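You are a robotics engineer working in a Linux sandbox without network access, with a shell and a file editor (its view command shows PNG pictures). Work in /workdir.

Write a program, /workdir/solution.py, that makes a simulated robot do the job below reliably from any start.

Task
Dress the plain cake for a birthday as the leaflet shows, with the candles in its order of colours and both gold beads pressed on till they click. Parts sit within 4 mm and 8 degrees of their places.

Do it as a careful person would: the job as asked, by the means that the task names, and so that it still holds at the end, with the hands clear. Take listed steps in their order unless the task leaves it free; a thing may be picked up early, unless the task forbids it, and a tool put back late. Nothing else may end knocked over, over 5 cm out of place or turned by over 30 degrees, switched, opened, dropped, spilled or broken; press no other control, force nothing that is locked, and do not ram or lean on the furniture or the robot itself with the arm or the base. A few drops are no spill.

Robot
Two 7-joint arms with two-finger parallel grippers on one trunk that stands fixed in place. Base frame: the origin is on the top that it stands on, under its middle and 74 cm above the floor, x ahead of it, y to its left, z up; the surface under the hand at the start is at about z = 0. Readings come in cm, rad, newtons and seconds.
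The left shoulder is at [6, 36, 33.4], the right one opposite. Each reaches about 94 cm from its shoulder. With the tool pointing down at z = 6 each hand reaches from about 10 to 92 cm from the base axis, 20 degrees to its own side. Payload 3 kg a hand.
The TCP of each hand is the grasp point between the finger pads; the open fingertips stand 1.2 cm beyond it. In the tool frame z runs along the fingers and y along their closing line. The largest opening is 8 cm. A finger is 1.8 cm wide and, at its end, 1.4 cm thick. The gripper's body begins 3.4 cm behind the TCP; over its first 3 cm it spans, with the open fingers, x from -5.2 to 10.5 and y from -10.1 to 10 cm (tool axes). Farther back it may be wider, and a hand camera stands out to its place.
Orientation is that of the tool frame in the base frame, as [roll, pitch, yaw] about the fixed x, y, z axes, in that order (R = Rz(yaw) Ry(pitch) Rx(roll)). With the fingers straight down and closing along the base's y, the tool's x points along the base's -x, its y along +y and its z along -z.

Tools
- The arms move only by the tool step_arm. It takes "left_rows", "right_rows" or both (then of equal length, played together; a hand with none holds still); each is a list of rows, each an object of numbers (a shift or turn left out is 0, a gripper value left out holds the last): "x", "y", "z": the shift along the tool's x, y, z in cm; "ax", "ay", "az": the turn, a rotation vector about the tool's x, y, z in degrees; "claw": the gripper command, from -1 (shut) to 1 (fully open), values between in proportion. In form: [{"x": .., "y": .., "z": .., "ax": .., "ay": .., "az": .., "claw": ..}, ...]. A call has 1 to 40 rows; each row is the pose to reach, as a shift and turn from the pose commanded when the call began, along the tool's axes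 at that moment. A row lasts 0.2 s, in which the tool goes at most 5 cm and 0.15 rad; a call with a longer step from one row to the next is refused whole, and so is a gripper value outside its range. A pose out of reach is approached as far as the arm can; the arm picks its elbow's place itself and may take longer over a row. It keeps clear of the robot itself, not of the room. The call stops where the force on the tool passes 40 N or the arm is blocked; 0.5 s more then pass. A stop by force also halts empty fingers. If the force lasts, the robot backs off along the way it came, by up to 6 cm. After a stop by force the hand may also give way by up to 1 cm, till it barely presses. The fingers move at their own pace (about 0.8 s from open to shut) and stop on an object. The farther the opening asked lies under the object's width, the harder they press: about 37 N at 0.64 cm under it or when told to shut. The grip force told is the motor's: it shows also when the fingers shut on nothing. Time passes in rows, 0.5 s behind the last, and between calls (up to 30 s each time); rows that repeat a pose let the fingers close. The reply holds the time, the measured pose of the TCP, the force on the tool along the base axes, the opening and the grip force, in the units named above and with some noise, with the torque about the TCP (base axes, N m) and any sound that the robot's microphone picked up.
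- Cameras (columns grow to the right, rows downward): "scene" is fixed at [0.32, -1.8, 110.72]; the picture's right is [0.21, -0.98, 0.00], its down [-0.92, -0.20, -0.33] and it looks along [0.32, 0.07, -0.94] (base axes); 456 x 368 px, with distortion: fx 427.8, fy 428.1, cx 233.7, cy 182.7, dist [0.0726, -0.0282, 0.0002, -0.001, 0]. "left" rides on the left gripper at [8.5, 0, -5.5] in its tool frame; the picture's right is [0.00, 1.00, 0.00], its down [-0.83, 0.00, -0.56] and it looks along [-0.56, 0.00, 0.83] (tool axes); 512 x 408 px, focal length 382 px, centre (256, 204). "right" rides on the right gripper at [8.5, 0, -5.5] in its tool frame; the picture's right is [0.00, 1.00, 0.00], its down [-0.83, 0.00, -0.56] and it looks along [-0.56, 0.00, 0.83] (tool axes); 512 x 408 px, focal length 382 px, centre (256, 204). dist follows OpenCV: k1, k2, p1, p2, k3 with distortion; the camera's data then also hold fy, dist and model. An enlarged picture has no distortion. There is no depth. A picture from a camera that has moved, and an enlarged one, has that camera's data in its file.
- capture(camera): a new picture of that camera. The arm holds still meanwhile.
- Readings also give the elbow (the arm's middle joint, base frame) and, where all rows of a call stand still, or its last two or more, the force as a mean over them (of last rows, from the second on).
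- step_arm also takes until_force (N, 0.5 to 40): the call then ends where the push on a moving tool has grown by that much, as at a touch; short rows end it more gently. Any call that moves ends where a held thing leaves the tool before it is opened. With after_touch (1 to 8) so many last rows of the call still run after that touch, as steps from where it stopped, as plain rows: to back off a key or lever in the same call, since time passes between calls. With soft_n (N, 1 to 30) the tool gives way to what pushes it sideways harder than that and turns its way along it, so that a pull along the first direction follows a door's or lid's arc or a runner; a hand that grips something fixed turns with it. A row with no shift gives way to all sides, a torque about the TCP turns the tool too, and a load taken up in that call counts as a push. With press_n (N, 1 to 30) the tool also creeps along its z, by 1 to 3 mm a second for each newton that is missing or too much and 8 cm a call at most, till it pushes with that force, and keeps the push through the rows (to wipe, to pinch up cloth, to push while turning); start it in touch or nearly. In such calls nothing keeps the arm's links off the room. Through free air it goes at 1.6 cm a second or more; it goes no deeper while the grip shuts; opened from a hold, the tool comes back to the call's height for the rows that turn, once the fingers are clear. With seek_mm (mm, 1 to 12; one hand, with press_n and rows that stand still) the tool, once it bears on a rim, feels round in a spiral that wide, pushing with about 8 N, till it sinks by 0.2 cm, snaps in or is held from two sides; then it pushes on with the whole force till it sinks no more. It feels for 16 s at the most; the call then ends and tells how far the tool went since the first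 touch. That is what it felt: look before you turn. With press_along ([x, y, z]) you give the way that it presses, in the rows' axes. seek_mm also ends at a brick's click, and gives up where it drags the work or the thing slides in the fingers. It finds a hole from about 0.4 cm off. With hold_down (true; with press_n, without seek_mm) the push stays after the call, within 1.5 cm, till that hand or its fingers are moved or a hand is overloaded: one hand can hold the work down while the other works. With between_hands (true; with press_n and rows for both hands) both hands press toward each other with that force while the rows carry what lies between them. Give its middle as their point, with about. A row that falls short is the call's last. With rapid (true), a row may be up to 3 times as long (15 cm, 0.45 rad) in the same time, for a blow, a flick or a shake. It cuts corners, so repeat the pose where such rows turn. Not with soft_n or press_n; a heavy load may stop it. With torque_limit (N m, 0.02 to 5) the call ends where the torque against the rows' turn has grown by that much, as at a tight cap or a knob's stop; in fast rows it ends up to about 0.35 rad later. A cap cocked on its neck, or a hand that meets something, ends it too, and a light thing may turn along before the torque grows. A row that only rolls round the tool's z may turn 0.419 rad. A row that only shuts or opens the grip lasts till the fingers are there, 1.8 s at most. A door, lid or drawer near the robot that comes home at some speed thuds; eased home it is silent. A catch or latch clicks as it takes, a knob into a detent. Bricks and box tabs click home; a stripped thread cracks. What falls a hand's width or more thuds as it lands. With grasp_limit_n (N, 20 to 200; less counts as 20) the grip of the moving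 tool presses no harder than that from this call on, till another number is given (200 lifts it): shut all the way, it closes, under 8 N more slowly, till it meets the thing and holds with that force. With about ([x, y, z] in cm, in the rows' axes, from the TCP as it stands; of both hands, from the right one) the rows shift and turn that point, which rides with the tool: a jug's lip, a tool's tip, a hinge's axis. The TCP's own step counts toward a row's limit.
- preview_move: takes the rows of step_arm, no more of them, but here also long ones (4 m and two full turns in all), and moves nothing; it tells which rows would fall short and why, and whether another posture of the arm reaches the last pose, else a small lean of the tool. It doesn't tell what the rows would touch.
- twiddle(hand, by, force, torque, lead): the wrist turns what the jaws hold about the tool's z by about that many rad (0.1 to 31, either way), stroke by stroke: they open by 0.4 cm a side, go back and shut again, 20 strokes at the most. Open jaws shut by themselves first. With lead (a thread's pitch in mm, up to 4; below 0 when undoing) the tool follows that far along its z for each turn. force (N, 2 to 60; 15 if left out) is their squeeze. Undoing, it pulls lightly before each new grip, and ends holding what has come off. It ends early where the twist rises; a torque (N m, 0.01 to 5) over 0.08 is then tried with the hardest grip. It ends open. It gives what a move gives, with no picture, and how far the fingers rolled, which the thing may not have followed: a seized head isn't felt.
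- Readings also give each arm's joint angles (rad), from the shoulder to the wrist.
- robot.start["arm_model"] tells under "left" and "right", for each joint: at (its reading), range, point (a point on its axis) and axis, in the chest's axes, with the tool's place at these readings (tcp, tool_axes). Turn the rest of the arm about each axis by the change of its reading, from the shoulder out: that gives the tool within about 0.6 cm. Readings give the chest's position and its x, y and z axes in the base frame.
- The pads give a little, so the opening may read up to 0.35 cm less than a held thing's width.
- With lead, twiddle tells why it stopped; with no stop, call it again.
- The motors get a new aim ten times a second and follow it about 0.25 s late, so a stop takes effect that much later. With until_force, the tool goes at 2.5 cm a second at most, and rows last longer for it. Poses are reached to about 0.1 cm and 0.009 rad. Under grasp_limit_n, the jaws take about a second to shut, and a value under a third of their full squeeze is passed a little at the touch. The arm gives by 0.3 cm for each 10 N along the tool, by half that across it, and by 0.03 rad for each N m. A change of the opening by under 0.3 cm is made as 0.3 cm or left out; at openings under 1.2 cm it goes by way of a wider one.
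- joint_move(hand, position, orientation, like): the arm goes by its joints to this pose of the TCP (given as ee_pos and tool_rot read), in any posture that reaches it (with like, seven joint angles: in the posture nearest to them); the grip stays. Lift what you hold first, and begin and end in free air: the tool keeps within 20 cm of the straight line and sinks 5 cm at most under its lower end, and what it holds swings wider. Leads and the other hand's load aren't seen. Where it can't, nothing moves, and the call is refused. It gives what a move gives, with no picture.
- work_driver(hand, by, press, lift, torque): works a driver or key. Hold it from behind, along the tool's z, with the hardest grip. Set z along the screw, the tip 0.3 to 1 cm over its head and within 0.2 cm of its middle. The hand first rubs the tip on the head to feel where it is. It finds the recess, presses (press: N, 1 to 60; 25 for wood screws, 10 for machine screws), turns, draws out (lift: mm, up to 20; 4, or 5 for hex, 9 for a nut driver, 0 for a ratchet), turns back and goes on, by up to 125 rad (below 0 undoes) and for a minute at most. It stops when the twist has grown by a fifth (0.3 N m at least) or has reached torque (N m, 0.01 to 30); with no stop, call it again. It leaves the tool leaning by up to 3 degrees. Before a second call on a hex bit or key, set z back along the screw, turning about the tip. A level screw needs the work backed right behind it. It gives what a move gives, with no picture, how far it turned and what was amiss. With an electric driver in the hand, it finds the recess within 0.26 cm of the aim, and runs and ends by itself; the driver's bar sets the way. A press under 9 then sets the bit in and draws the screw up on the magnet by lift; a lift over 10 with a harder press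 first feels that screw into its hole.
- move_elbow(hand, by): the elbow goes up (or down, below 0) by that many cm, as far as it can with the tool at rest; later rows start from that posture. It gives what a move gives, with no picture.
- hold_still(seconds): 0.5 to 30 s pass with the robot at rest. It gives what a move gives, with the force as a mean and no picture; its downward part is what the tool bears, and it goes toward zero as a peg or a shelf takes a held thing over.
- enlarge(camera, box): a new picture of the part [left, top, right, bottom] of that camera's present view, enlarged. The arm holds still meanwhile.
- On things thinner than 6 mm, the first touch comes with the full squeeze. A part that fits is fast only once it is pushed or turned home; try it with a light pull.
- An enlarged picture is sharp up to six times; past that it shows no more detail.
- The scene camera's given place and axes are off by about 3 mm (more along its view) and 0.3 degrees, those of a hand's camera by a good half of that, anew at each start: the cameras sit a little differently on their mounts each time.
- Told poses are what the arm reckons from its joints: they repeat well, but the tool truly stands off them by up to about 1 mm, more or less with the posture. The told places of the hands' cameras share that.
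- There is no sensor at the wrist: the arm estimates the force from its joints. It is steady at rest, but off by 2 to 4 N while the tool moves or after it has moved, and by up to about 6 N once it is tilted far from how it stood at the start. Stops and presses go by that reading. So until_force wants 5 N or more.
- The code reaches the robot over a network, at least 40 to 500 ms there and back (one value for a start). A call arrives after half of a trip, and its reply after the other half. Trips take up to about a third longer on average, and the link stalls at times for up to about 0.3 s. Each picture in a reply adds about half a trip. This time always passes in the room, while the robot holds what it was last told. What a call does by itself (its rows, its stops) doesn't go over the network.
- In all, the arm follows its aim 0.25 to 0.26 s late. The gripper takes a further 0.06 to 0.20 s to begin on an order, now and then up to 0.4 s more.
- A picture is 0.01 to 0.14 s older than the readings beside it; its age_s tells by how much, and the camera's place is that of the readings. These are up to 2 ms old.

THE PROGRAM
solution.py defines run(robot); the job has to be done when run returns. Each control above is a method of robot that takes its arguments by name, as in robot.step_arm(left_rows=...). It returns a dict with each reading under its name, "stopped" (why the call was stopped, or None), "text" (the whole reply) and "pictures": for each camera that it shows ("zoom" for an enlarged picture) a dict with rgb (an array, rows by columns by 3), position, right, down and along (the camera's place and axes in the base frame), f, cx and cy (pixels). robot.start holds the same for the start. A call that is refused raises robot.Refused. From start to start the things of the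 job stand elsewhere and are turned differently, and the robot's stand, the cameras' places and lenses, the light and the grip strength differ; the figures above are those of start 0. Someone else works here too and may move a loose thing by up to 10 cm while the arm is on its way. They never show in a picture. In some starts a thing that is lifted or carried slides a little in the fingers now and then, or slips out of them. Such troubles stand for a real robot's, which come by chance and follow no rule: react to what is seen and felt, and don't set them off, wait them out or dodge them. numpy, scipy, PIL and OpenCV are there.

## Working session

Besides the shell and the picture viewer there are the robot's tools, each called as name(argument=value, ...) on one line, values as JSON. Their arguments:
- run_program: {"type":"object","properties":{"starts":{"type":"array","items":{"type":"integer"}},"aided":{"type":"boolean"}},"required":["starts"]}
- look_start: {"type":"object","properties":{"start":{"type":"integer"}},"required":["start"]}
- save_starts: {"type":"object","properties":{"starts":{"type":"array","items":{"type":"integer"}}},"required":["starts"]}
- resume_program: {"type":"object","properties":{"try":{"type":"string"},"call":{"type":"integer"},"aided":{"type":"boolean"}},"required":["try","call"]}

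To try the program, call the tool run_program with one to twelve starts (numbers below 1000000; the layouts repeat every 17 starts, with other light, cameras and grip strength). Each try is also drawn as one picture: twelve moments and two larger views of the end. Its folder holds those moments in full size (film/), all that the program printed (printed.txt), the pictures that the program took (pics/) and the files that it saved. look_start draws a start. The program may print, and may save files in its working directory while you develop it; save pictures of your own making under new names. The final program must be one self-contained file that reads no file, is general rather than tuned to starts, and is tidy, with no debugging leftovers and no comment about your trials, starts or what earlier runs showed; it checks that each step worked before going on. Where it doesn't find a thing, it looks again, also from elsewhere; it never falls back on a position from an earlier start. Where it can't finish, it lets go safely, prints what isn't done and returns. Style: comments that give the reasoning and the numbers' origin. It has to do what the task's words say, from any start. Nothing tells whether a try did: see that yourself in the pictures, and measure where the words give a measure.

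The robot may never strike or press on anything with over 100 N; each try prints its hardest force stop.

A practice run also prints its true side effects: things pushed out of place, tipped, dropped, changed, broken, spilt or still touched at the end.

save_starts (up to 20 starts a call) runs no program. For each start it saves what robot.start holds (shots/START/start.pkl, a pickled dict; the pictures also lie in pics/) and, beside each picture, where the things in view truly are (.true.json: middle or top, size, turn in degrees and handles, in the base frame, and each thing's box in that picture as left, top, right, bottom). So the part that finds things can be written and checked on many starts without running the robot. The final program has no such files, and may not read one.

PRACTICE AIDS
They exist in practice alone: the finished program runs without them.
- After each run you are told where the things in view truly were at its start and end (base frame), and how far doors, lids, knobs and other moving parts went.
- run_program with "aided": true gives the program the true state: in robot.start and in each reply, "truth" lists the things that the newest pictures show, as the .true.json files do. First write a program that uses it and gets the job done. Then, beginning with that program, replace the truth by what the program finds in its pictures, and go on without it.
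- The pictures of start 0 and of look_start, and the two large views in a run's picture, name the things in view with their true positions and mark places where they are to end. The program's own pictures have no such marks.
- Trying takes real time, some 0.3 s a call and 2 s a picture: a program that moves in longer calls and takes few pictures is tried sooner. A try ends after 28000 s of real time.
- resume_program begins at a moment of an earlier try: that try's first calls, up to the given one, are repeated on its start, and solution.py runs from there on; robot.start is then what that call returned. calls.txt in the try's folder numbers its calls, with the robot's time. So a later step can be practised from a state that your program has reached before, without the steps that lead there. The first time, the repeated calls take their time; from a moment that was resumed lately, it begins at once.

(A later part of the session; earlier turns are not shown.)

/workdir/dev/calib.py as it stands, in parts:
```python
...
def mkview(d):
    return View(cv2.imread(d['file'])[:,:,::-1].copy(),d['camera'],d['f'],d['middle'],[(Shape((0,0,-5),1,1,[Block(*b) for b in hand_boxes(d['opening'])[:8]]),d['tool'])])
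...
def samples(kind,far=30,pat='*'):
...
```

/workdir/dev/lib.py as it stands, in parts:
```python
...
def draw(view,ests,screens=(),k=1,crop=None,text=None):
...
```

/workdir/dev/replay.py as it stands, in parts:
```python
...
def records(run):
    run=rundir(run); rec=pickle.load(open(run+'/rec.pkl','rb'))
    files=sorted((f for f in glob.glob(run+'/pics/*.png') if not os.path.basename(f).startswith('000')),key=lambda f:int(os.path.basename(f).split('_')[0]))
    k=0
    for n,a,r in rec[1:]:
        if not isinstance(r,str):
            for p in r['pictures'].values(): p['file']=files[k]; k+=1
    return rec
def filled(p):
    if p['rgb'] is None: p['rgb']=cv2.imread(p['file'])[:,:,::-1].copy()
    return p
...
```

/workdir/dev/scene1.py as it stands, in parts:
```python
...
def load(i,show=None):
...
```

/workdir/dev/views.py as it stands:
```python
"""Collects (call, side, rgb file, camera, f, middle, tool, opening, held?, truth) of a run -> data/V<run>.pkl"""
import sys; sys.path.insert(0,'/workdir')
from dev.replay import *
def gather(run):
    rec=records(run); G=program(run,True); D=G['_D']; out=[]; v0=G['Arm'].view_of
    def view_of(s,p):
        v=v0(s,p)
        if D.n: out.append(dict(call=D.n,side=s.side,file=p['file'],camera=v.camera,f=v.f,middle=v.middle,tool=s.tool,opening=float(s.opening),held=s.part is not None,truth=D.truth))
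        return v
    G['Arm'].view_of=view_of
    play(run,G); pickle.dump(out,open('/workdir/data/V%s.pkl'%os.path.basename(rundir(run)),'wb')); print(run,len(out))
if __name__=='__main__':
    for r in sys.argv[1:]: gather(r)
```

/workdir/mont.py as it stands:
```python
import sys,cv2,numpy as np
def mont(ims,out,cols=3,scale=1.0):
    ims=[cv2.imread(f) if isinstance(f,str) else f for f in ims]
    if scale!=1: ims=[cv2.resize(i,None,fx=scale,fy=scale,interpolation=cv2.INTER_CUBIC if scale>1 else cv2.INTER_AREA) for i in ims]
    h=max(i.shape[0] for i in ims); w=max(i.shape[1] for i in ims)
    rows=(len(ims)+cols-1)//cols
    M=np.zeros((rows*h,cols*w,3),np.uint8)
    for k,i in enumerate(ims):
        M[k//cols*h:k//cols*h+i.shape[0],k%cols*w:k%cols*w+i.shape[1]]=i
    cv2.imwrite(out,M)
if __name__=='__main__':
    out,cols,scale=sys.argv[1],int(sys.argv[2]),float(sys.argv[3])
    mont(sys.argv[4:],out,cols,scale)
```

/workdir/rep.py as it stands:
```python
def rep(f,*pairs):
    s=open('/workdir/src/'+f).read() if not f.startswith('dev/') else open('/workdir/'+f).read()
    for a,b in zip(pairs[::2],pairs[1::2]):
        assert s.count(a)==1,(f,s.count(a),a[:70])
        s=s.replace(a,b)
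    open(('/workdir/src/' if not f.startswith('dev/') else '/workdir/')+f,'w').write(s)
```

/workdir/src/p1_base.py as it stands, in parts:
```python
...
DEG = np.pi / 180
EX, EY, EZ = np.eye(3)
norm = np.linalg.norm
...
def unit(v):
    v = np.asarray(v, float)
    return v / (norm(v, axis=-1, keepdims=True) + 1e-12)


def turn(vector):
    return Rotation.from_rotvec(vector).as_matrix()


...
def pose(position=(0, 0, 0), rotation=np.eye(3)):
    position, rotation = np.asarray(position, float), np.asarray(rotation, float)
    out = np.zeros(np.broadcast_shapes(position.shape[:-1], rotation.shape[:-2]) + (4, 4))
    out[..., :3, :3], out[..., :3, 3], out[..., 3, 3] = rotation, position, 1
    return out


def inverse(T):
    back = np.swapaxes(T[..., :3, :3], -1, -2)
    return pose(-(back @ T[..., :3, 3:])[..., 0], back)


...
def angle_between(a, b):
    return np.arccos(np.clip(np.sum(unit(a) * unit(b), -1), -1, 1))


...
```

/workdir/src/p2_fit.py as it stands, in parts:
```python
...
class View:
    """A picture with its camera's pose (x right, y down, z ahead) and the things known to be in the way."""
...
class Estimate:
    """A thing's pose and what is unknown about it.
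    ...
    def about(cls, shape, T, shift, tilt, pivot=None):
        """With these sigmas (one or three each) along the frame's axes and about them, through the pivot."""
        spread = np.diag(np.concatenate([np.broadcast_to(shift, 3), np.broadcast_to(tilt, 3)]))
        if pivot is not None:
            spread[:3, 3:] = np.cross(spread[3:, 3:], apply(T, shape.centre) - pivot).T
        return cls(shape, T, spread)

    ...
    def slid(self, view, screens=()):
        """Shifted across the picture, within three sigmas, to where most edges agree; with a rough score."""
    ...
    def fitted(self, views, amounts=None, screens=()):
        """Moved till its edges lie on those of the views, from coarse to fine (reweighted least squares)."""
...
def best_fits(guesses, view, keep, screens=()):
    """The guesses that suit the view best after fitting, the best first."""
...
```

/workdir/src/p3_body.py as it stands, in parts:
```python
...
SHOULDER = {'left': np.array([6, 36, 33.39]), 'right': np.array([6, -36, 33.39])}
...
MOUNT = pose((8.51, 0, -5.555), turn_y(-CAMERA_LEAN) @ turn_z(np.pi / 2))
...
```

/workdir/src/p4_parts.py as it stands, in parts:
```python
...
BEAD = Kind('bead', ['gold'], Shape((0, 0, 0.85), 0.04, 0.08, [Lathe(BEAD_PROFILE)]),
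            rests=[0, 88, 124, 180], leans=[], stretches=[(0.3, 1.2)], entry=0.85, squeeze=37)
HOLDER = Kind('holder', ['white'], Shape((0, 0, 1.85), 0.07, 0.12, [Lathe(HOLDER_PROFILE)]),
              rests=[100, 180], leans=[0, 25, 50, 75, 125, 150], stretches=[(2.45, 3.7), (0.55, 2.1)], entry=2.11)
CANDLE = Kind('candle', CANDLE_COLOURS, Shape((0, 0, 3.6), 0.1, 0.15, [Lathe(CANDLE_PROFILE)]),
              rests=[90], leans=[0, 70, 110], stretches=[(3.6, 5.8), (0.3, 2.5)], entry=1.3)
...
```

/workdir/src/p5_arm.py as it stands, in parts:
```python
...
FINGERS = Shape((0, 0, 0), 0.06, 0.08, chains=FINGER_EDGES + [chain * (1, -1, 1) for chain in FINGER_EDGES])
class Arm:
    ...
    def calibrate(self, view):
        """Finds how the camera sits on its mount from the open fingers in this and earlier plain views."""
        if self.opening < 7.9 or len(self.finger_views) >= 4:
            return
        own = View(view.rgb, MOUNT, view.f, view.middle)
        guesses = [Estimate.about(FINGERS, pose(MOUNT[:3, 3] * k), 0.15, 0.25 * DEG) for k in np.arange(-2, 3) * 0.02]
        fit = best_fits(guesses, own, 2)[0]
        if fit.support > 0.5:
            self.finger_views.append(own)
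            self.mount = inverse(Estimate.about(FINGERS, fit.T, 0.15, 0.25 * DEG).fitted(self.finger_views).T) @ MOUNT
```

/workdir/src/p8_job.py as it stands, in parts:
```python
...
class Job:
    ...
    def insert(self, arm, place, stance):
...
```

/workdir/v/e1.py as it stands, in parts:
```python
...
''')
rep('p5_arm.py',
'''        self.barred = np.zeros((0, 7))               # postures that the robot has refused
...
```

View /workdir/runs/028_start0/film.png

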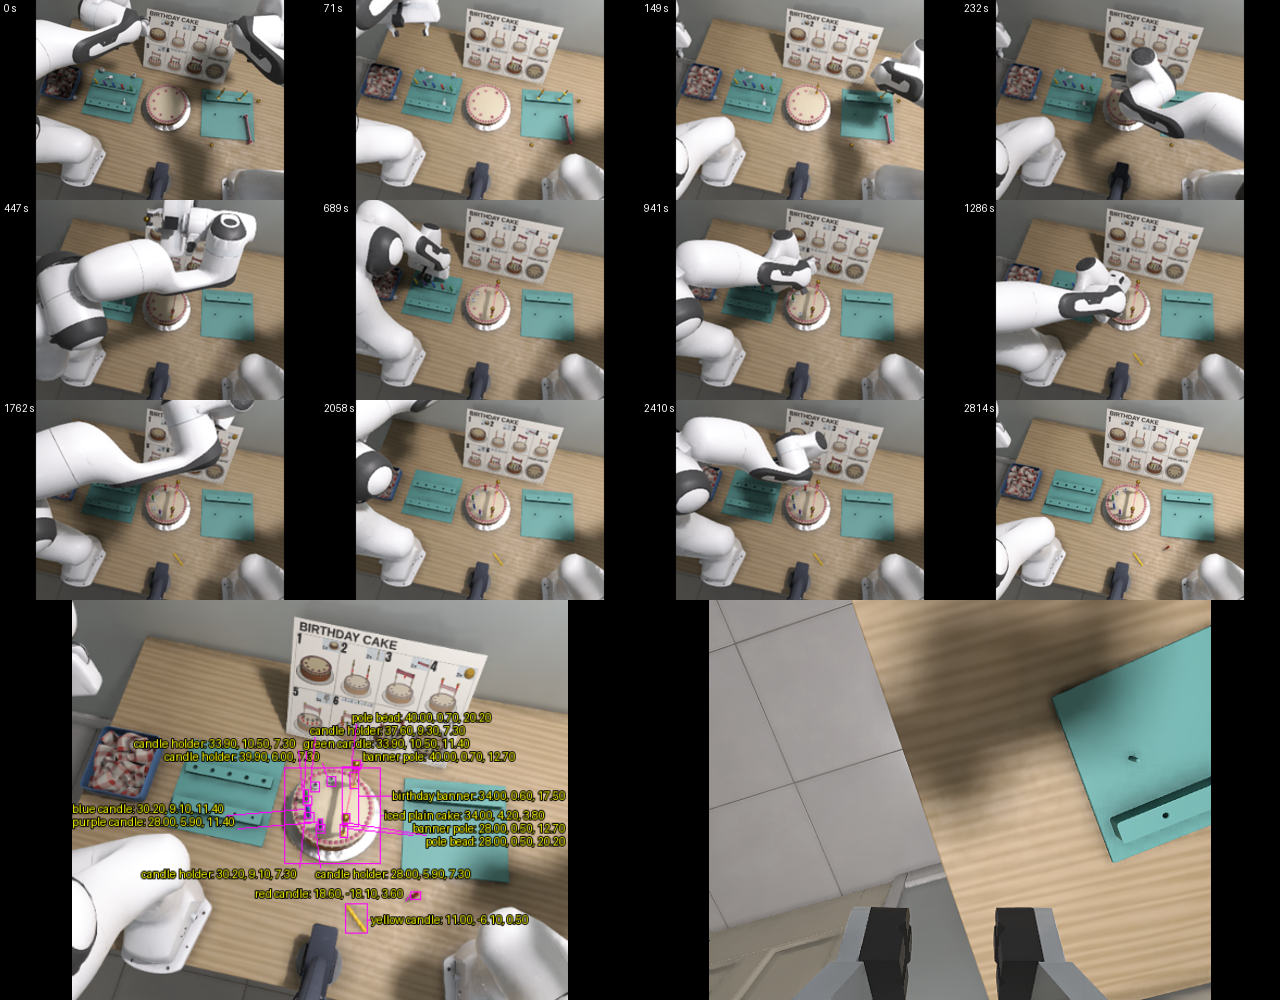

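```bash
cd /workdir; R=runs/028_start0; ls -l --time-style=full-iso $R/solution.py $R/log.txt $R/film.png solution.py | cut -c30-; ls -l --time-style=full-iso $R/pics | sed -n '2p;100p;300p;$p' | cut -c30-; sed -n '150,330p' $R/log.txt | grep -v go_look | cut -c1-150 | sed 's/  */ /g'
```

```text
412 1970-01-01 00:00:00.000000000 +0000 runs/028_start0/film.png
857 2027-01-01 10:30:31.278263943 +0000 runs/028_start0/log.txt
830 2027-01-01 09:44:10.446672343 +0000 runs/028_start0/solution.py
830 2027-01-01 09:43:21.843409810 +0000 solution.py
92 1970-01-01 00:00:00.000000000 +0000 000_left.json
94 1970-01-01 00:00:00.000000000 +0000 1066_zoom.json
95 1970-01-01 00:00:00.000000000 +0000 1680_right.json
49 1970-01-01 00:00:00.000000000 +0000 990_zoom.png
 328 499 38 study -> [31.78 24.9 1.89] t100 s0.84 e10.9 err [-0.22 -0. -0.01] t100
 328 499 39 picking -> left [32.6 25.1 3. ] p0 y11 held [-1. 0. 0.77] a100 rise [0. 0. 3.5]
 333 511 41 follow holder True d [ 0.53 -0.09 0.04] [32.32 24.81 1.93] t100 s0.72 e3.3 err [ 0.32 -0.09 0.03] t100
 335 514 41 follow holder True d [-0.02 0.04 0.06] [32.3 24.85 2. ] t101 s0.72 e3.2 err [ 0.3 -0.05 0.1 ] t100
 337 517 41 shut_on -> 0.37 of 0.48
 340 521 41 hand_over left
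 342 526 43 REFUSED joint_move it found no way there; nothing moved
 351 543 43 follow holder True d [ 0.08 -0.11 -0.08] [43.39 -1.3 49.83] t66 s0.71 e5.6 err [0.19 0.2 0.03] t66
 353 546 43 follow holder True d [-0.06 -0.11 0.03] [43.33 -1.4 49.86] t66 s0.66 e4.7 err [0.13 0.1 0.06] t66
 355 550 43 shut_on -> 1.56 of 1.64
 360 559 43 insert right [33.8 9.9 9.4] p10 y-89
 361 559 43 REFUSED joint_move it found no way there; nothing moved
 365 567 43 see_load -> True s0.68 d[-0.06 -0.01 -0.1 ] a1.1 err [-0.06 -0.23 -0.09] t1
 365 567 43 follow cake True d [0.08 0.14 0.03] [33.95 4.1 7.52] t0 s0.73 e15.7 
 368 570 44 see_load -> True s0.77 d[-0.06 -0.01 -0.1 ] a1.1 err [ 0.02 -0.22 -0.06] t0
 368 570 44 follow cake True d [-0. 0.01 0.02] [33.94 4.11 7.54] t0 s0.72 e15.1 
 370 576 44 push_home -> (np.True_, array([ 0.04, -0.01, 0.08]), array([0.7, 0.3, 1.5]))
 374 581 44 follow holder True d [ 0. 0.02 -0.06] [33.88 10.33 7.19] t0 s0.76 e5.2 err [-0.02 -0.07 -0.11] t0
 374 581 44 sits -> ('holder 3', np.True_, '[33.88 10.33 7.19] t0 s0.76 e5.2', array([ 0. , 0.02, -0.06]), 'err [-0.02 -0.07 -0.11] t0')
 374 581 44 fill ===== holder 2
 374 581 44 pick holder
 374 581 44 study holder [46.65 23.08 1.87] t1 s0.77 e6.1
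 383 599 45 study -> [46.25 22.94 2.57] t1 s0.81 e9.3 err [-0.05 -0.36 -0.13] t0
 383 599 46 picking -> left [45.8 22.9 5. ] p1 y-175 held [0.5 0. 4.28] a0 rise [0. 0. 3.5]
 387 604 46 follow holder True d [-0.17 0.34 0.02] [46.08 23.28 2.59] t0 s0.73 e5.5 err [-0.22 -0.02 -0.11] t0
 389 607 46 follow holder True d [ 0. -0.01 0.08] [46.08 23.27 2.67] t0 s0.74 e6.0 err [-0.22 -0.03 -0.03] t0
 391 611 46 shut_on -> 1.56 of 1.64
 394 615 46 insert left [37.5 8.6 9.7] p0 y-109
 397 619 46 see_load -> True s0.70 d[-0.06 0.01 -0.05] a0.6 err [-0.16 -0.29 0.12] t1
 397 619 46 follow cake True d [-0.13 -0.02 0.03] [33.82 4.09 7.57] t2 s0.71 e8.6 
 400 622 46 see_load -> True s0.66 d[-0.06 0.02 -0.06] a0.8 err [-0.1 -0.25 0.1 ] t1
 400 622 46 follow cake True d [ 0. -0.02 0.04] [33.82 4.07 7.6 ] t2 s0.50 e3.6 
 402 624 46 see_load -> True s0.64 d[-0.05 0.02 -0.07] a0.8 err [-0.12 -0.24 0.1 ] t1
 402 624 46 follow cake True d [0.01 0. 0.02] [33.83 4.07 7.62] t2 s0.51 e4.3 
 404 630 46 push_home -> (np.True_, array([-0.04, -0.02, 0.12]), array([ 0.7, -1.7, -0.8]))
 408 634 46 follow holder True d [ 0.01 0.06 -0.03] [37.56 9.09 7.33] t0 s0.72 e5.7 err [-0.04 -0.11 0.03] t0
 408 634 46 sits -> ('holder 2', np.True_, '[37.56 9.09 7.33] t0 s0.72 e5.7', array([ 0.01, 0.06, -0.03]), 'err [-0.04 -0.11 0.03] t0')
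 408 634 46 fill ===== holder 4
 408 634 46 pick holder
 408 634 46 study holder [43.15 35.73 1.81] t92 s0.77 e5.3
 414 642 47 study -> [42.88 35.5 1.86] t100 s0.79 e11.3 err [-0.02 -0.4 -0.04] t99
 414 642 47 picking -> None
 418 650 48 follow holder True d [0.29 0.29 0.02] [43.17 35.79 1.88] t100 s0.79 e5.5 err [ 0.27 -0.11 -0.02] t99
 420 654 48 follow holder True d [0.02 0.02 0.05] [43.18 35.81 1.93] t100 s0.78 e5.9 err [ 0.28 -0.09 0.03] t99
 422 658 48 shut_on -> 1.97 of 2.88
 438 689 57 STOPPED step_arm stopped in row 9 (left hand): the force on the tool changed by as much as was asked; the commanded pose now lies on 
 440 693 57 fill ===== holder 1
 440 693 57 pick holder
 440 693 57 study holder [45.88 39.61 2.54] t1 s0.83 e7.2
 443 696 58 TROUBLE in study the holder is no longer where it was
 447 700 58 examine -> white [52.64 39.16 0. ] ['[52.82 39.51 1.22] t99 s0.79 e5.7']
 447 700 58 pick holder
 447 700 58 study holder [52.82 39.51 1.22] t99 s0.79 e5.7
 453 710 59 study -> [52.45 39.57 1.17] t100 s0.72 e10.6 err [-0.25 -0.03 0.07] t100
 453 710 60 picking -> left [53.5 39.6 2. ] p10 y0 held [-0.85 0. 0.35] a110 rise [0. 0. 3.5]
 457 719 60 follow holder True d [0.4 0.01 0.02] [52.85 39.58 1.2 ] t100 s0.71 e4.9 err [ 0.15 -0.02 0.1 ] t100
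 459 722 60 follow holder True d [ 0.01 -0.01 0.07] [52.86 39.57 1.27] t100 s0.63 e3.9 err [ 0.16 -0.03 0.17] t100
 461 726 60 shut_on -> 0.37 of 0.48
 464 729 60 hand_over left
 472 746 60 follow holder True d [-0.06 -0.13 -0.07] [44.54 -1.28 49.68] t83 s0.81 e7.4 err [-0.16 0.12 -0.02] t83
 474 750 61 follow holder True d [ 0.04 -0.05 -0. ] [44.58 -1.33 49.68] t83 s0.73 e6.1 err [-0.12 0.07 -0.02] t83
 476 754 61 shut_on -> 1.53 of 1.64
 481 765 61 insert right [39.9 5.8 9.5] p30 y20
 482 765 61 REFUSED joint_move it found no way there; nothing moved
 486 773 61 see_load -> True s0.64 d[-0.05 0. -0.05] a0.5 err [ 0.04 -0.07 -0.04] t0
 486 773 61 follow cake True d [ 0.12 0.05 -0.01] [33.95 4.12 7.61] t1 s0.49 e2.3 
 489 780 61 see_load -> True s0.71 d[-0.06 0. -0.05] a0.5 err [-0. -0.02 -0.13] t1
 489 780 61 follow cake True d [ 0.06 0.01 -0.08] [34.02 4.14 7.53] t1 s0.44 e0.6 
 491 781 61 see_load -> True s0.71 d[-0.06 0. -0.04] a0.5 err [ 0.01 -0.08 -0.13] t1
 491 781 61 follow cake True d [-0.04 0.02 -0.02] [33.98 4.15 7.51] t1 s0.59 e2.0 
 494 788 61 push_home -> (np.True_, array([0.02, 0.03, 0.05]), array([ 0.2, -1.1, 3. ]))
 498 793 61 follow holder True d [-0.01 0.01 0.01] [39.91 5.93 7.17] t0 s0.72 e5.9 err [ 0.01 -0.07 -0.13] t0
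 498 793 61 sits -> ('holder 1', np.True_, '[39.91 5.93 7.17] t0 s0.72 e5.9', array([-0.01, 0.01, 0.01]), 'err [ 0.01 -0.07 -0.13] t0')
 498 793 61 fill ===== holder 5
 498 793 61 pick holder
 498 793 61 study holder [43.22 35.79 1.91] t100 s0.00 e0.0
 506 805 62 study -> [43. 36.15 1.86] t100 s0.81 e10.6 err [ 0.2 -0.05 -0.04] t100
 506 805 63 picking -> left [42.4 36.6 3. ] p32 y-27 held [0.55 0. 1.25] a70 rise [0. 0. 6.5]
 509 809 63 follow holder True d [-0.03 -0.04 0.04] [42.97 36.11 1.9 ] t101 s0.78 e4.7 err [ 0.17 -0.09 -0. ] t100
 511 812 63 follow holder True d [ 0.07 -0. 0.08] [43.04 36.11 1.98] t101 s0.74 e3.3 err [ 0.24 -0.09 0.08] t100
 513 817 63 shut_on -> 0.37 of 0.48
 516 821 63 hand_over left
 523 831 63 follow holder True d [ 0.06 -0.03 -0. ] [44.32 -1.31 50.41] t46 s0.77 e6.4 err [-0.08 -0.11 0.11] t46
 525 834 63 follow holder True d [ 0.05 0.11 -0.13] [44.37 -1.2 50.29] t46 s0.81 e7.2 err [-0.03 -0. -0.01] t46
 527 838 63 shut_on -> 1.56 of 1.64
 532 848 63 insert right [27.9 5.8 9.5] p30 y161
 535 853 63 see_load -> True s0.63 d[0.02 0.01 0.04] a0.3 err [ 0.06 -0.08 0.15] t2
 535 853 64 follow cake True d [ 0.01 -0.02 0. ] [33.99 4.13 7.52] t1 s0.56 e3.4 
 538 860 64 see_load -> True s0.63 d[0.01 0.01 0.05] a0.4 err [ 0.03 -0.1 0.18] t1
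 538 860 64 follow cake True d [-0.01 0.02 -0.01] [33.98 4.15 7.5 ] t1 s0.66 e4.8 
 540 861 64 see_load -> True s0.64 d[-0. 0.01 0.05] a0.4 err [-0. -0.09 0.16] t1
 540 861 64 follow cake True d [-0. 0. -0.] [33.98 4.15 7.5 ] t1 s0.82 e5.7 
 542 867 64 push_home -> (np.True_, array([-0.03, 0.02, 0.09]), array([1.9, 3.7, 2.9]))
 546 872 64 follow holder True d [-0.05 -0.05 0.01] [27.95 5.72 7.31] t0 s0.83 e6.6 err [ 0.05 -0.08 0.01] t0
 546 872 64 sits -> ('holder 5', np.True_, '[27.95 5.72 7.31] t0 s0.83 e6.6', array([-0.05, -0.05, 0.01]), 'err [ 0.05 -0.08 0.01] t0')
 546 872 64 fill ===== green candle
 546 872 64 pick candle
 546 872 65 picking -> left [38.8 22.4 6.2] p11 y-63 held [-0.82 0. 5.43] a10 rise [0. 0. 2.5]
 552 883 65 follow candle True d [ 0.03 -0.39 0.02] [38.7 22.17 4.35] t1 s0.68 e1.7 err [ 0.2 -0.53 -0.05] t0
 554 885 65 follow candle True d [0.03 0.02 0.03] [38.73 22.19 4.38] t1 s0.59 e1.7 err [ 0.23 -0.51 -0.02] t0
 556 890 65 shut_on -> 0.92 of 0.94
 559 894 65 insert left [33.9 10.2 13.2] p10 y-89
 563 898 65 see_load -> True s0.71 d[ 0.06 -0.01 0. ] a1.6 err [ 0.03 -0.51 -0.05] t1
 563 898 66 follow holder True d [ 0.01 -0.12 0.02] [33.89 10.23 7.21] t0 s0.63 e4.1 err [-0.01 -0.17 -0.09] t0
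 566 902 66 see_load -> True s0.70 d[ 0.08 -0.01 -0.01] a1.7 err [-0.02 -0.48 -0.04] t3
 568 908 66 push_home -> (np.True_, array([-0.08, 0.03, 0.07]), array([ 0.2, -1.6, -0.3]))
 572 912 66 follow candle True d [-0.05 -0.14 0.45] [33.84 10.09 11.81] t0 s0.72 e2.8 err [-0.06 -0.31 0.41] t0
 572 912 66 sits -> ('green candle', np.True_, '[33.84 10.09 11.81] t0 s0.72 e2.8', array([-0.05, -0.14, 0.45]), 'err [-0.06 -0.31 0.41] t0')
 572 912 66 fill ===== yellow candle
 572 912 66 pick candle
 572 912 67 picking -> left [38.9 40.6 6.1] p22 y51 held [-1.61 0. 5.12] a20 rise [0. 0. 2.5]
 576 918 67 follow candle True d [0.04 0.14 0.08] [38.75 40.56 4.41] t1 s0.75 e2.2 err [0.25 0.26 0.01] t0
 578 920 67 follow candle True d [ 0.02 -0.01 0.08] [38.77 40.54 4.49] t1 s0.73 e2.4 err [0.27 0.24 0.09] t0
 580 925 67 shut_on -> 0.92 of 0.94
 583 929 67 insert left [37.7 9.3 13.2] p20 y41
 587 934 67 see_load -> True s0.81 d[ 0.34 -0.02 -0.43] a2.7 err [0.17 0.06 0.61] t1
 587 934 67 follow holder True d [0.16 0.17 0. ] [37.79 9.33 7.15] t1 s0.75 e5.7 err [ 0.19 0.13 -0.15] t0
 590 938 67 see_load -> True s0.85 d[ 0.43 -0.01 -0.51] a2.6 err [0.1 0.03 0.77] t5
 591 940 67 STOPPED step_arm stopped in row 2 (left hand): the force on the tool changed by as much as was asked; the commanded pose now lies on
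 593 942 67 TROUBLE in insert the left hand fell short
 594 944 67 insert left [38.1 9.5 12.5] p17 y31
 597 947 67 see_load -> True s0.77 d[ 0.46 -0.01 -0.54] a2.3 err [ 0.03 -0.02 0.76] t5
 597 947 67 follow holder True d [0.16 0.11 0. ] [37.8 9.27 7.15] t1 s0.77 e6.0 err [ 0.2 0.07 -0.15] t0
 599 951 68 STOPPED step_arm stopped in row 3 (left hand): the force on the tool changed by as much as was asked; the commanded pose now lies on
 601 954 68 TROUBLE in insert the left hand fell short
 602 955 68 insert left [38.2 9.5 12.4] p18 y31
 605 958 68 see_load -> True s0.76 d[ 0.48 -0.01 -0.56] a2.1 err [0.06 0. 0.74] t5
 605 958 68 follow holder True d [0.12 0.1 0.01] [37.76 9.26 7.16] t0 s0.76 e6.1 err [ 0.16 0.06 -0.14] t0
 608 963 68 see_load -> True s0.78 d[ 0.51 -0.02 -0.58] a1.9 err [ 0.02 -0.03 0.79] t5
 609 967 68 STOPPED step_arm stopped in row 14 (left hand): the force on the tool changed by as much as was asked; the commanded pose now lies o
 609 967 68 push_home -> (np.False_, array([-0.04, -0.06, 0.89]), array([-2. , -1.3, 2. ]))
 611 970 68 TROUBLE in insert it did not go in
 612 971 68 lay_down left [ 19.4 -18.1 4.8] p16 y-20
 617 982 68 STOPPED step_arm stopped in row 7 (left hand): the force on the tool changed by as much as was asked; the commanded pose now lies on
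 620 986 68 pick candle
 620 986 68 study candle [ 19.01 -18.02 4.41] t2 s0.78 e3.3
 634 1010 69 study -> [ 19.13 -18.16 3.61] t0 s0.67 e4.9 err [-0.17 -0.06 0.01] t0
 634 1010 71 picking -> left [ 19.3 -18.1 5.3] p10 y-147 held [0.72 0. 5.23] a10 rise [0. 0. 4.5]
 638 1016 71 follow candle True d [ 0. -0.04 0.01] [ 19.13 -18.2 3.62] t0 s0.59 e2.6 err [-0.17 -0.1 0.02] t0
 640 1019 71 follow candle True d [-0.01 0. 0.02] [ 19.11 -18.2 3.63] t0 s0.62 e3.4 err [-0.19 -0.1 0.03] t0
 642 1023 71 shut_on -> 0.99 of 0.94
 645 1027 71 insert left [37.9 9.4 13. ] p10 y-139
 650 1034 71 see_load -> True s0.77 d[-0.04 -0.02 0.01] a1.7 err [-0.13 -0.12 0.06] t1
 650 1034 71 follow holder True d [-0.1 -0.03 0.03] [37.54 9.13 7.18] t0 s0.69 e5.2 err [-0.16 -0.07 -0.12] t0
 653 1038 71 see_load -> True s0.78 d[-0.03 -0.02 0.01] a1.7 err [-0.19 -0.1 -0.06] t2
 655 1044 71 push_home -> (np.True_, array([-0.02, -0.06, 0.1 ]), array([-1.8, -2.4, 1.8]))
 659 1048 71 follow candle True d [-0.21 -0.18 0.66] [37.33 8.95 11.99] t0 s0.73 e3.5 err [-0.37 -0.25 0.59] t0
 659 1048 71 sits -> ('yellow candle', np.False_, '[37.33 8.95 11.99] t0 s0.73 e3.5', array([-0.21, -0.18, 0.66]), 'err [-0.37 -0.25 0.59] t0'
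 659 1048 71 TROUBLE in insert it is not seen to sit right
 659 1048 71 pick candle
 659 1048 71 study candle [37.33 8.95 11.99] t0 s0.73 e3.5
 665 1056 72 study -> [37.52 9.15 12.35] t1 s0.77 e5.9 err [-0.18 -0.05 0.95] t0
 665 1056 74 picking -> left [37.6 9.2 14.9] p1 y-59 held [-0. 0. 6.1] a0 rise [0. 0. 3.5]
 669 1064 74 follow candle True d [0.16 0.05 0.2 ] [37.68 9.19 12.55] t1 s0.77 e3.8 err [-0.02 -0.01 1.15] t0
 671 1066 74 follow candle True d [-0. -0.02 -0.01] [37.68 9.17 12.54] t1 s0.71 e4.1 err [-0.02 -0.03 1.14] t0
 673 1070 74 shut_on -> 0.88 of 0.94
 676 1074 74 insert left [37.5 9.1 13.8] p0 y-59
 679 1077 74 see_load -> True s0.75 d[-0. 0.01 0.01] a0.2 err [-0.02 -0.02 1.04] t0
 679 1077 74 follow holder True d [ 0.1 -0.15 0.03] [37.74 9. 7.18] t0 s0.70 e5.1 err [ 0.04 -0.2 -0.12] t0
 682 1081 74 see_load -> True s0.75 d[0.01 0.01 0.01] a0.6 err [-0.04 0. 1.09] t1
 684 1082 75 see_load -> True s0.77 d[-0. 0. 0.06] a2.1 err [-0.05 -0.03 1.08] t0
 686 1087 75 STOPPED step_arm stopped in row 12 (left hand): the force on the tool changed by as much as was asked; the commanded pose now lies o
 686 1087 75 push_home -> (np.False_, array([-0.04, 0. , 1.05]), array([-0.6, -1.4, 0.4]))
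 688 1090 75 TROUBLE in insert it did not go in
 689 1091 75 insert left [37.7 9.1 13.9] p2 y-59
```

```bash
cd /workdir; time python3 dev/views.py 028_start0 | tail -1; python3 - <<'EOF'
import sys; sys.path.insert(0,'/workdir'); sys.path.insert(0,'/workdir/dev')
from calib import *
for f in ('023','027','028'):
    V=pickle.load(open('/workdir/data/V%s_start0.pkl'%f,'rb'))
    for side in ('left','right'):
        d=[d for d in V if d['side']==side][-1]; M=inverse(d['tool'])@d['camera']; c=M@inverse(MOUNT)
        print(f,side,(M-MOUNT)[:3,3],Rotation.from_matrix(c[:3,:3]).as_rotvec()/DEG)
for kind in (BEAD,HOLDER):
  for f,call,v,fit,z,c,tilt in samples(kind,pat='028*'):
    if call>520 or tilt not in (0,180): continue
    ray=fit.centre-v.eye; k=(z-v.eye[2])/ray[2]; e=(v.eye+ray*k-c)[:2]; h=unit(ray[:2])
    print(kind.name,call,'t',tilt,'d %.0f slant %.0f s %.2f ratio %.1f%% ahead %.2f side %.2f'%(norm(ray),angle_between(ray,-EZ)/DEG,fit.support,(k-1)*100,e@h,np.cross(h,e)),e)
EOF
```

```text
028_start0 299
023 left [-0.305  0.098  0.603] [ 0.048 -0.019  0.041]
023 right [0.153 0.186 0.014] [ 0.036  0.005 -0.137]
027 left [-0.304  0.102  0.604] [ 0.053 -0.023  0.057]
027 right [0.153 0.184 0.014] [ 0.034  0.005 -0.147]
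028 left [-0.299  0.094  0.312] [ 0.143 -0.008 -0.028]
028 right [0.153 0.186 0.014] [ 0.03   0.001 -0.136]
bead 171 t 0 d 22 slant 1 s 0.97 ratio -0.0% ahead 0.00 side -0.06 [-0.007 -0.056]
bead 178 t 0 d 22 slant 40 s 0.77 ratio 1.3% ahead 0.29 side -0.04 [ 0.106 -0.277]
bead 182 t 0 d 14 slant 34 s 0.78 ratio 1.8% ahead 0.21 side -0.01 [-0.12   0.177]
bead 184 t 0 d 11 slant 38 s 0.77 ratio 3.0% ahead 0.29 side -0.00 [-0.172  0.231]
bead 216 t 0 d 14 slant 31 s 0.72 ratio 2.0% ahead 0.28 side -0.05 [ 0.182 -0.224]
bead 221 t 180 d 22 slant 1 s 0.91 ratio 0.0% ahead 0.10 side -0.05 [ 0.037 -0.104]
bead 224 t 180 d 22 slant 40 s 0.80 ratio -0.4% ahead -0.11 side -0.00 [ 0.029 -0.11 ]
bead 228 t 180 d 14 slant 37 s 0.78 ratio -0.3% ahead -0.10 side -0.01 [ 0.018 -0.103]
bead 230 t 180 d 12 slant 47 s 0.87 ratio -0.2% ahead -0.10 side -0.01 [ 0.022 -0.093]
bead 245 t 180 d 22 slant 1 s 0.93 ratio 0.0% ahead 0.05 side -0.02 [-0.009 -0.057]
bead 248 t 180 d 22 slant 40 s 0.76 ratio -0.0% ahead -0.01 side 0.04 [ 0.002 -0.044]
bead 252 t 180 d 16 slant 11 s 0.67 ratio 0.4% ahead 0.04 side -0.04 [ 0.01  -0.055]
bead 254 t 180 d 13 slant 14 s 0.76 ratio 0.7% ahead 0.04 side -0.05 [ 0.003 -0.067]
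holder 374 t 0 d 14 slant 40 s 0.68 ratio 0.0% ahead 0.04 side -0.02 [-0.019 -0.037]
holder 380 t 0 d 22 slant 1 s 0.66 ratio 0.1% ahead -0.13 side -0.00 [ 0.123 -0.055]
holder 383 t 0 d 22 slant 41 s 0.81 ratio 1.2% ahead 0.30 side -0.05 [-0.057 -0.297]
holder 387 t 0 d 15 slant 32 s 0.74 ratio 1.3% ahead 0.19 side -0.00 [-0.187 -0.005]
holder 389 t 0 d 12 slant 40 s 0.75 ratio 2.2% ahead 0.24 side 0.01 [-0.242 -0.028]
holder 408 t 0 d 16 slant 32 s 0.63 ratio 1.1% ahead 0.20 side -0.01 [-0.155 -0.122]
holder 408 t 0 d 16 slant 29 s 0.70 ratio 1.1% ahead 0.16 side -0.00 [-0.06  -0.154]
holder 411 t 0 d 23 slant 11 s 0.80 ratio 0.2% ahead -0.02 side -0.13 [ 0.097 -0.093]
holder 414 t 0 d 20 slant 34 s 0.82 ratio 1.0% ahead 0.22 side -0.05 [ 0.007 -0.229]
holder 498 t 0 d 26 slant 10 s 0.73 ratio -0.0% ahead -0.02 side -0.07 [ 0.006 -0.072]
real	2m45.690s
user	2m49.331s
sys	0m12.747s
<stdin>:12: DeprecationWarning: Arrays of 2-dimensional vectors are deprecated. Use arrays of 3-dimensional vectors instead. (deprecated in NumPy 2.0)
```

```bash
cd /workdir; cat > dev/fing4.py <<'EOF'
import sys; sys.path.insert(0,'/workdir'); sys.path.insert(0,'/workdir/dev')
from lib import *
from replay import records,filled
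def own(p): return View(filled(p)['rgb'],MOUNT,p['f'],(p['cx']-.5,p['cy']-.5))
def fviews(run,side,n=6):
    rec=records(run); out=[own(rec[0][2]['pictures'][side])]; op=8
    for nm,a,r in rec[1:]:
        if isinstance(r,str): continue
        op=r.get(side+'_gripper_width',op)
        if nm=='capture' and a['camera']==side and op>7.9 and len(out)<n: out.append(own(r['pictures'][side]))
    return out
def minima(views,sig=0.15):
    fits=[]
    for k in np.arange(-4,5)*0.02:
        for s in (-.5,-.25,0,.25,.5):
            g=Estimate.about(FINGERS,pose(MOUNT[:3,3]*k+s*np.array([.55,0,.84])),sig,0.25*DEG)
            fits.append(g.fitted(views,g.slid(views[0])[0]))
    fits.sort(key=lambda f:-f.support); out=[]
    for f in fits:
        m=(inverse(f.T)@MOUNT-MOUNT)[:3,3]
        if all(norm(m-o[0])>0.06 for o in out): out.append((m,f.support))
    return out
if __name__=='__main__':
    for side in ('left','right'):
        V=fviews(sys.argv[1],side)
        for v in V: print(side,' '.join('%s %.2f'%(m.round(2),s) for m,s in minima([v])[:4]))
        print('ALL',' '.join('%s %.2f'%(m.round(2),s) for m,s in minima(V[:4])[:4]))
EOF
time python3 dev/fing4.py 028_start0
```

```text
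left [-0.3  0.1  0.6] 0.86 [0.06 0.33 0.31] 0.56 [ 0.07 -0.15  0.3 ] 0.47 [0.43 0.09 0.02] 0.42
left [-0.31  0.09  0.6 ] 0.91 [ 0.06 -0.14  0.31] 0.52 [0.43 0.09 0.02] 0.42 [ 0.88 -0.21 -0.35] 0.35
left [-0.31  0.1   0.6 ] 0.90 [ 0.07 -0.14  0.3 ] 0.49 [-0.3   0.09  0.  ] 0.42 [-0.3   0.09  0.2 ] 0.41
left [-0.3  0.1  0.6] 0.90 [-0.3   0.09  0.3 ] 0.51 [ 0.07 -0.14  0.3 ] 0.48 [-0.3   0.1   0.21] 0.46
left [-0.3   0.09  0.6 ] 0.87 [0.07 0.33 0.3 ] 0.53 [ 0.06 -0.14  0.31] 0.50 [0.44 0.1  0.01] 0.39
left [-0.3   0.1   0.59] 0.89 [-0.3   0.09  0.35] 0.51 [ 0.07 -0.14  0.3 ] 0.48 [-0.29  0.09  0.11] 0.43
ALL [-0.3  0.1  0.6] 0.88 [0.06 0.32 0.31] 0.51 [ 0.06 -0.14  0.3 ] 0.48 [0.43 0.09 0.02] 0.40
right [0.15 0.2  0.02] 0.91 [-0.2  -0.03  0.31] 0.50 [ 0.54 -0.03 -0.3 ] 0.50 [-0.54  0.18  0.59] 0.44
right [0.16 0.2  0.01] 0.80 [ 0.55 -0.03 -0.31] 0.44 [-0.04  0.08  0.17] 0.42 [-0.18 -0.02  0.28] 0.39
right [0.15 0.19 0.01] 0.87 [-0.2  -0.02  0.3 ] 0.50 [ 0.54 -0.03 -0.3 ] 0.48 [ 0.15  0.2  -0.28] 0.45
right [0.15 0.19 0.02] 0.90 [ 0.54 -0.03 -0.3 ] 0.52 [-0.2  -0.03  0.3 ] 0.51 [-0.28 -0.08  0.37] 0.45
right [0.15 0.19 0.02] 0.91 [ 0.54 -0.03 -0.3 ] 0.53 [-0.2  -0.03  0.3 ] 0.53 [-0.55  0.19  0.59] 0.46
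ALL [0.15 0.2  0.01] 0.86 [ 0.54 -0.03 -0.3 ] 0.48 [-0.2  -0.03  0.3 ] 0.47 [-0.01  0.1   0.15] 0.46
real	0m4.050s
user	0m4.146s
sys	0m0.064s
```

```bash
cd /workdir; ls shots | tr '\n' ' '; cat > v/e3.py <<'EOF'
import sys; sys.path.insert(0,'/workdir')
from rep import rep
rep('p5_arm.py',
'''        guesses = [Estimate.about(FINGERS, pose(MOUNT[:3, 3] * k), 0.15, 0.25 * DEG) for k in np.arange(-2, 3) * 0.02]
        fit = best_fits(guesses, own, 2)[0]
        if fit.support > 0.5:
''','''        # The camera may sit 6 mm off its told place, more than the edges are apart, so many guesses are tried.
        guesses = [Estimate.about(FINGERS, pose((x, 0, z)), 0.15, 0.25 * DEG)
                   for x, z in itertools.product(np.linspace(-0.6, 0.6, 5), repeat=2)]
        fit = max(best_fits(guesses, own, len(guesses)), key=lambda fit: fit.support)
        # Laid on the wrong edges, the model gets a support of about a half.
        if fit.support > 0.68:
''')
EOF
python3 v/e3.py; cat > dev/fing5.py <<'EOF'
from fing4 import *
for d in sorted(glob.glob('/workdir/shots/*')):
    st=pickle.load(open(d+'/start.pkl','rb')); s=os.path.basename(d)
    for side in SHOULDER:
        v=own(st['pictures'][side])
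        guesses = [Estimate.about(FINGERS, pose((x, 0, z)), 0.15, 0.25 * DEG) for x, z in itertools.product(np.linspace(-0.6, 0.6, 5), repeat=2)]
        F=sorted(best_fits(guesses,v,25),key=lambda f:-f.support); m=[(inverse(f.T)@MOUNT-MOUNT)[:3,3] for f in F]
        same=[norm(x-m[0])<0.08 for x in m]; sec=max([f.support for f,q in zip(F,same) if not q]+[0])
        s+=' | %s %.2f n%d 2nd %.2f'%(m[0].round(1),F[0].support,sum(same),sec)
    print(s)
EOF
cd dev; time python3 fing5.py | sed 's/  */ /g'
```

```text
0 1 10 100 101 102 103 104 105 106 107 108 109 11 110 111 112 113 114 115 116 117 118 119 12 120 121 122 123 124 125 126 127 128 129 13 130 131 132 133 134 135 136 137 138 139 14 15 16 2 3 4 5 6 7 8 9 0 | [-0.3 0.1 0.6] 0.86 n5 2nd 0.56 | [0.2 0.2 0. ] 0.91 n10 2nd 0.50
1 | [ 0. -0. -0.] 0.72 n10 2nd 0.46 | [-0.1 0.1 -0.1] 0.92 n9 2nd 0.56
10 | [-0.1 -0.1 0. ] 0.87 n11 2nd 0.48 | [-0.1 0.1 -0.1] 0.84 n10 2nd 0.52
100 | [ 0.3 -0. -0.2] 0.75 n10 2nd 0.53 | [-0.1 -0. 0.1] 0.87 n12 2nd 0.50
101 | [-0.1 0.1 0.1] 0.88 n8 2nd 0.50 | [-0. -0.2 0.1] 0.87 n10 2nd 0.49
102 | [-0.1 0.1 0.1] 0.79 n10 2nd 0.51 | [-0.1 0. 0.2] 0.88 n10 2nd 0.52
103 | [ 0. 0.1 -0.1] 0.83 n10 2nd 0.49 | [-0.2 0.1 -0. ] 0.96 n10 2nd 0.55
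104 | [ 0.2 -0.1 -0.4] 0.78 n8 2nd 0.45 | [0.2 0. 0.1] 0.95 n8 2nd 0.58
105 | [ 0.1 0.3 -0.3] 0.82 n10 2nd 0.45 | [ 0.1 -0.1 0.1] 0.93 n10 2nd 0.57
106 | [-0.1 -0.1 -0. ] 0.70 n8 2nd 0.46 | [ 0.1 -0.1 -0.1] 0.86 n12 2nd 0.52
107 | [ 0.2 -0.2 0.1] 0.81 n9 2nd 0.55 | [-0.1 -0.1 -0.1] 0.84 n10 2nd 0.51
108 | [ 0. -0. 0.] 0.80 n10 2nd 0.48 | [-0.1 0.1 -0. ] 0.95 n11 2nd 0.51
109 | [ 0. -0. -0.2] 0.84 n12 2nd 0.53 | [-0.1 0.1 -0.2] 0.92 n10 2nd 0.55
11 | [0.2 0. 0. ] 0.81 n13 2nd 0.48 | [ 0.1 0.1 -0. ] 0.87 n11 2nd 0.45
110 | [ 0.1 -0.1 -0.1] 0.82 n8 2nd 0.53 | [-0. -0.1 0.3] 0.90 n8 2nd 0.53
111 | [ 0.3 0. -0.2] 0.77 n9 2nd 0.46 | [-0.4 -0.1 0.5] 0.85 n6 2nd 0.52
112 | [-0.3 -0.1 0.5] 0.85 n6 2nd 0.46 | [-0.1 0.1 0.2] 0.95 n10 2nd 0.56
113 | [ 0.2 0.1 -0.2] 0.76 n10 2nd 0.47 | [-0.3 -0.1 0.1] 0.84 n9 2nd 0.48
114 | [ 0.1 0. -0.1] 0.78 n10 2nd 0.52 | [ 0.1 0.2 -0.1] 0.93 n10 2nd 0.54
115 | [ 0.1 -0. 0.2] 0.80 n10 2nd 0.55 | [ 0. 0.2 -0.1] 0.91 n10 2nd 0.50
116 | [ 0.1 -0.2 -0.3] 0.83 n9 2nd 0.46 | [ 0. -0.2 0. ] 0.92 n9 2nd 0.54
117 | [-0. 0.1 -0. ] 0.78 n10 2nd 0.53 | [-0.1 -0.1 -0.2] 0.88 n10 2nd 0.50
118 | [-0.2 0. 0.2] 0.78 n9 2nd 0.52 | [-0.1 0.1 0.2] 0.93 n11 2nd 0.54
119 | [-0.2 0.1 0.1] 0.82 n12 2nd 0.54 | [-0.1 -0.1 0.3] 0.93 n10 2nd 0.55
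12 | [-0.1 -0. -0.2] 0.80 n10 2nd 0.53 | [ 0.1 -0.1 0.1] 0.91 n10 2nd 0.50
120 | [ 0. 0.1 -0.3] 0.82 n9 2nd 0.47 | [0. 0.1 0.2] 0.91 n9 2nd 0.53
121 | [-0.1 0.1 0. ] 0.75 n11 2nd 0.54 | [-0.2 -0. 0.2] 0.91 n10 2nd 0.54
122 | [ 0. 0.1 -0.2] 0.76 n13 2nd 0.50 | [-0. 0.1 0.3] 0.89 n9 2nd 0.54
123 | [ 0.2 0.1 -0.2] 0.76 n10 2nd 0.44 | [-0.1 -0. 0. ] 0.91 n13 2nd 0.51
124 | [-0.2 -0.1 0.2] 0.79 n10 2nd 0.54 | [-0. 0. -0.1] 0.91 n10 2nd 0.52
125 | [ 0.2 -0.1 -0.1] 0.77 n10 2nd 0.46 | [ 0.2 -0.1 -0.1] 0.95 n10 2nd 0.53
126 | [ 0.1 0.1 -0.1] 0.84 n11 2nd 0.54 | [-0.2 0.1 0.2] 0.85 n11 2nd 0.44
127 | [ 0.3 -0.3 -0.1] 0.86 n9 2nd 0.53 | [ 0.1 -0.1 -0.6] 0.96 n8 2nd 0.51
128 | [-0. -0.1 0.2] 0.78 n10 2nd 0.47 | [-0. 0.1 0.2] 0.90 n11 2nd 0.54
129 | [-0. -0.1 -0.1] 0.85 n9 2nd 0.50 | [-0.3 -0. 0.2] 0.90 n8 2nd 0.52
13 | [-0.1 -0.1 0.3] 0.79 n7 2nd 0.54 | [0.1 0. 0.4] 0.86 n8 2nd 0.54
130 | [-0.2 -0.1 0.1] 0.77 n10 2nd 0.45 | [ 0.2 0.2 -0.1] 0.82 n10 2nd 0.43
131 | [-0. -0.1 0.3] 0.80 n9 2nd 0.44 | [ 0.3 -0. -0.1] 0.90 n10 2nd 0.50
132 | [ 0.3 -0. -0.3] 0.78 n8 2nd 0.54 | [ 0. -0. 0.1] 0.83 n12 2nd 0.50
133 | [ 0. -0. 0.2] 0.81 n10 2nd 0.53 | [ 0.4 0.1 -0.4] 0.84 n8 2nd 0.49
134 | [0. 0.1 0.3] 0.87 n9 2nd 0.50 | [-0.1 0. 0. ] 0.91 n9 2nd 0.54
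135 | [ 0.1 -0.2 -0. ] 0.84 n8 2nd 0.52 | [ 0. -0.1 -0.2] 0.94 n10 2nd 0.51
136 | [-0.1 0.2 -0.2] 0.85 n11 2nd 0.52 | [ 0.3 -0.1 0.1] 0.88 n8 2nd 0.50
137 | [-0.1 0. -0.1] 0.85 n10 2nd 0.50 | [ 0.3 0. -0.1] 0.92 n10 2nd 0.59
138 | [ 0.1 -0.1 0.1] 0.80 n11 2nd 0.48 | [-0.2 -0.1 0.2] 0.94 n10 2nd 0.52
139 | [-0.1 0.1 0.1] 0.80 n10 2nd 0.53 | [-0.1 -0.2 0.1] 0.92 n10 2nd 0.50
14 | [ 0.1 -0.1 0.1] 0.81 n10 2nd 0.46 | [-0.3 -0.1 0.1] 0.87 n9 2nd 0.55
15 | [ 0.1 -0.1 -0.2] 0.84 n10 2nd 0.54 | [0.1 0. 0.2] 0.90 n9 2nd 0.57
16 | [0.1 0. 0.2] 0.86 n10 2nd 0.54 | [ 0.3 -0.1 0.1] 0.88 n9 2nd 0.54
2 | [0. 0. 0.] 0.76 n11 2nd 0.44 | [-0.2 0.1 -0.1] 0.90 n10 2nd 0.51
3 | [-0.1 0.1 0.3] 0.83 n6 2nd 0.54 | [ 0. -0.1 0.1] 0.92 n9 2nd 0.53
4 | [-0.1 -0.2 0.1] 0.82 n9 2nd 0.45 | [ 0.1 -0.1 -0.1] 0.96 n10 2nd 0.52
5 | [-0.2 0. 0.2] 0.86 n10 2nd 0.53 | [-0. 0.2 0. ] 0.94 n10 2nd 0.54
6 | [ 0.1 0.1 -0.1] 0.82 n10 2nd 0.53 | [-0.2 0.1 0.1] 0.89 n10 2nd 0.51
7 | [ 0. -0.1 0.2] 0.80 n7 2nd 0.45 | [-0.1 -0. 0.3] 0.90 n10 2nd 0.52
8 | [-0.3 0. 0.4] 0.79 n6 2nd 0.56 | [-0. -0.1 0.4] 0.93 n6 2nd 0.55
9 | [-0.2 0.1 -0. ] 0.84 n10 2nd 0.45 | [-0.1 -0. 0.1] 0.95 n10 2nd 0.57
real	0m16.100s
user	0m15.245s
sys	0m0.500s
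```

```bash
cd /workdir; sed -i 's/if fit.support > 0.68:/if fit.support > 0.64:/' src/p5_arm.py; cat dev/pic.py | head -30; python3 - <<'EOF'
import sys; sys.path.insert(0,'/workdir'); sys.path.insert(0,'/workdir/dev')
from calib import *
V=pickle.load(open('/workdir/data/V028_start0.pkl','rb'))
TRUE={'left':pose((-0.305,0.1,0.603))@MOUNT}
for d in V:
    if d['side']=='left': d['camera']=d['tool']@pose(MOUNT[:3,3]+(-0.305,0.1,0.603),turn(np.array([0.05,-0.02,0.05])*DEG)@MOUNT[:3,:3])
pickle.dump(V,open('/workdir/data/V028_start0.pkl','wb'))
ims=[]
for call in (552,563,572,587,638,659):
    d=[d for d in V if d['call']==call][0]; v=mkview(d)
    t=min([t for t in d['truth'] if t['name'].endswith('candle')],key=lambda t:norm(np.array(t['centre'])-d['tool'][:3,3]+EZ*2))
    e=Estimate.about(CANDLE.shape,pose(np.array(t['centre'])-EZ*3.6),0.1,0.01); print(call,t)
    ims.append(draw(v,e,text=str(call)))
cv2.imwrite('v/p.png',np.vstack([np.hstack(ims[:3]),np.hstack(ims[3:])]))
EOF
```

```text
"""python3 dev/pic.py RUN call call ... -> v/p.png"""
import sys; sys.path.insert(0,'/workdir')
from dev.replay import *
rec=records(sys.argv[1]); ims=[]
for c in sys.argv[2:]:
    c=int(c)
    for p in rec[c][2]['pictures'].values():
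        im=cv2.imread(p['file']); k=(3 if len(sys.argv)>6 else 2)
        im=cv2.resize(im,(1280//k,1020//k),interpolation=cv2.INTER_AREA); cv2.putText(im,str(c),(4,16),0,0.6,(0,0,255),2); ims.append(im)
while len(ims)%k: ims.append(0*ims[0])
cv2.imwrite('/workdir/v/p.png',np.vstack([np.hstack(ims[i:i+k]) for i in range(0,len(ims),k)]))
552 {'name': 'green candle', 'centre': [38.5, 22.7, 4.4], 'size': [1.0, 1.0, 7.2], 'yaw': -90.0, 'tilt': 0, 'foot_top_z': [0.8, 8.0]}
563 {'name': 'green candle', 'centre': [33.9, 10.9, 17.4], 'size': [1.0, 1.0, 7.2], 'yaw': -116.0, 'tilt': 1, 'foot_top_z': [13.8, 21.0]}
572 {'name': 'green candle', 'centre': [33.9, 10.4, 11.4], 'size': [1.0, 1.0, 7.2], 'yaw': -116.0, 'tilt': 0, 'foot_top_z': [7.8, 15.0]}
587 {'name': 'yellow candle', 'centre': [37.3, 8.9, 17.4], 'size': [1.0, 1.0, 7.2], 'yaw': -98.0, 'tilt': 1, 'foot_top_z': [13.8, 21.0]}
638 {'name': 'yellow candle', 'centre': [19.3, -18.1, 3.6], 'size': [1.0, 1.0, 7.2], 'yaw': -159.0, 'tilt': 0, 'foot_top_z': [0.0, 7.2]}
659 {'name': 'yellow candle', 'centre': [37.7, 9.2, 11.4], 'size': [1.0, 1.0, 7.2], 'yaw': -152.0, 'tilt': 0, 'foot_top_z': [7.8, 15.0]}
```

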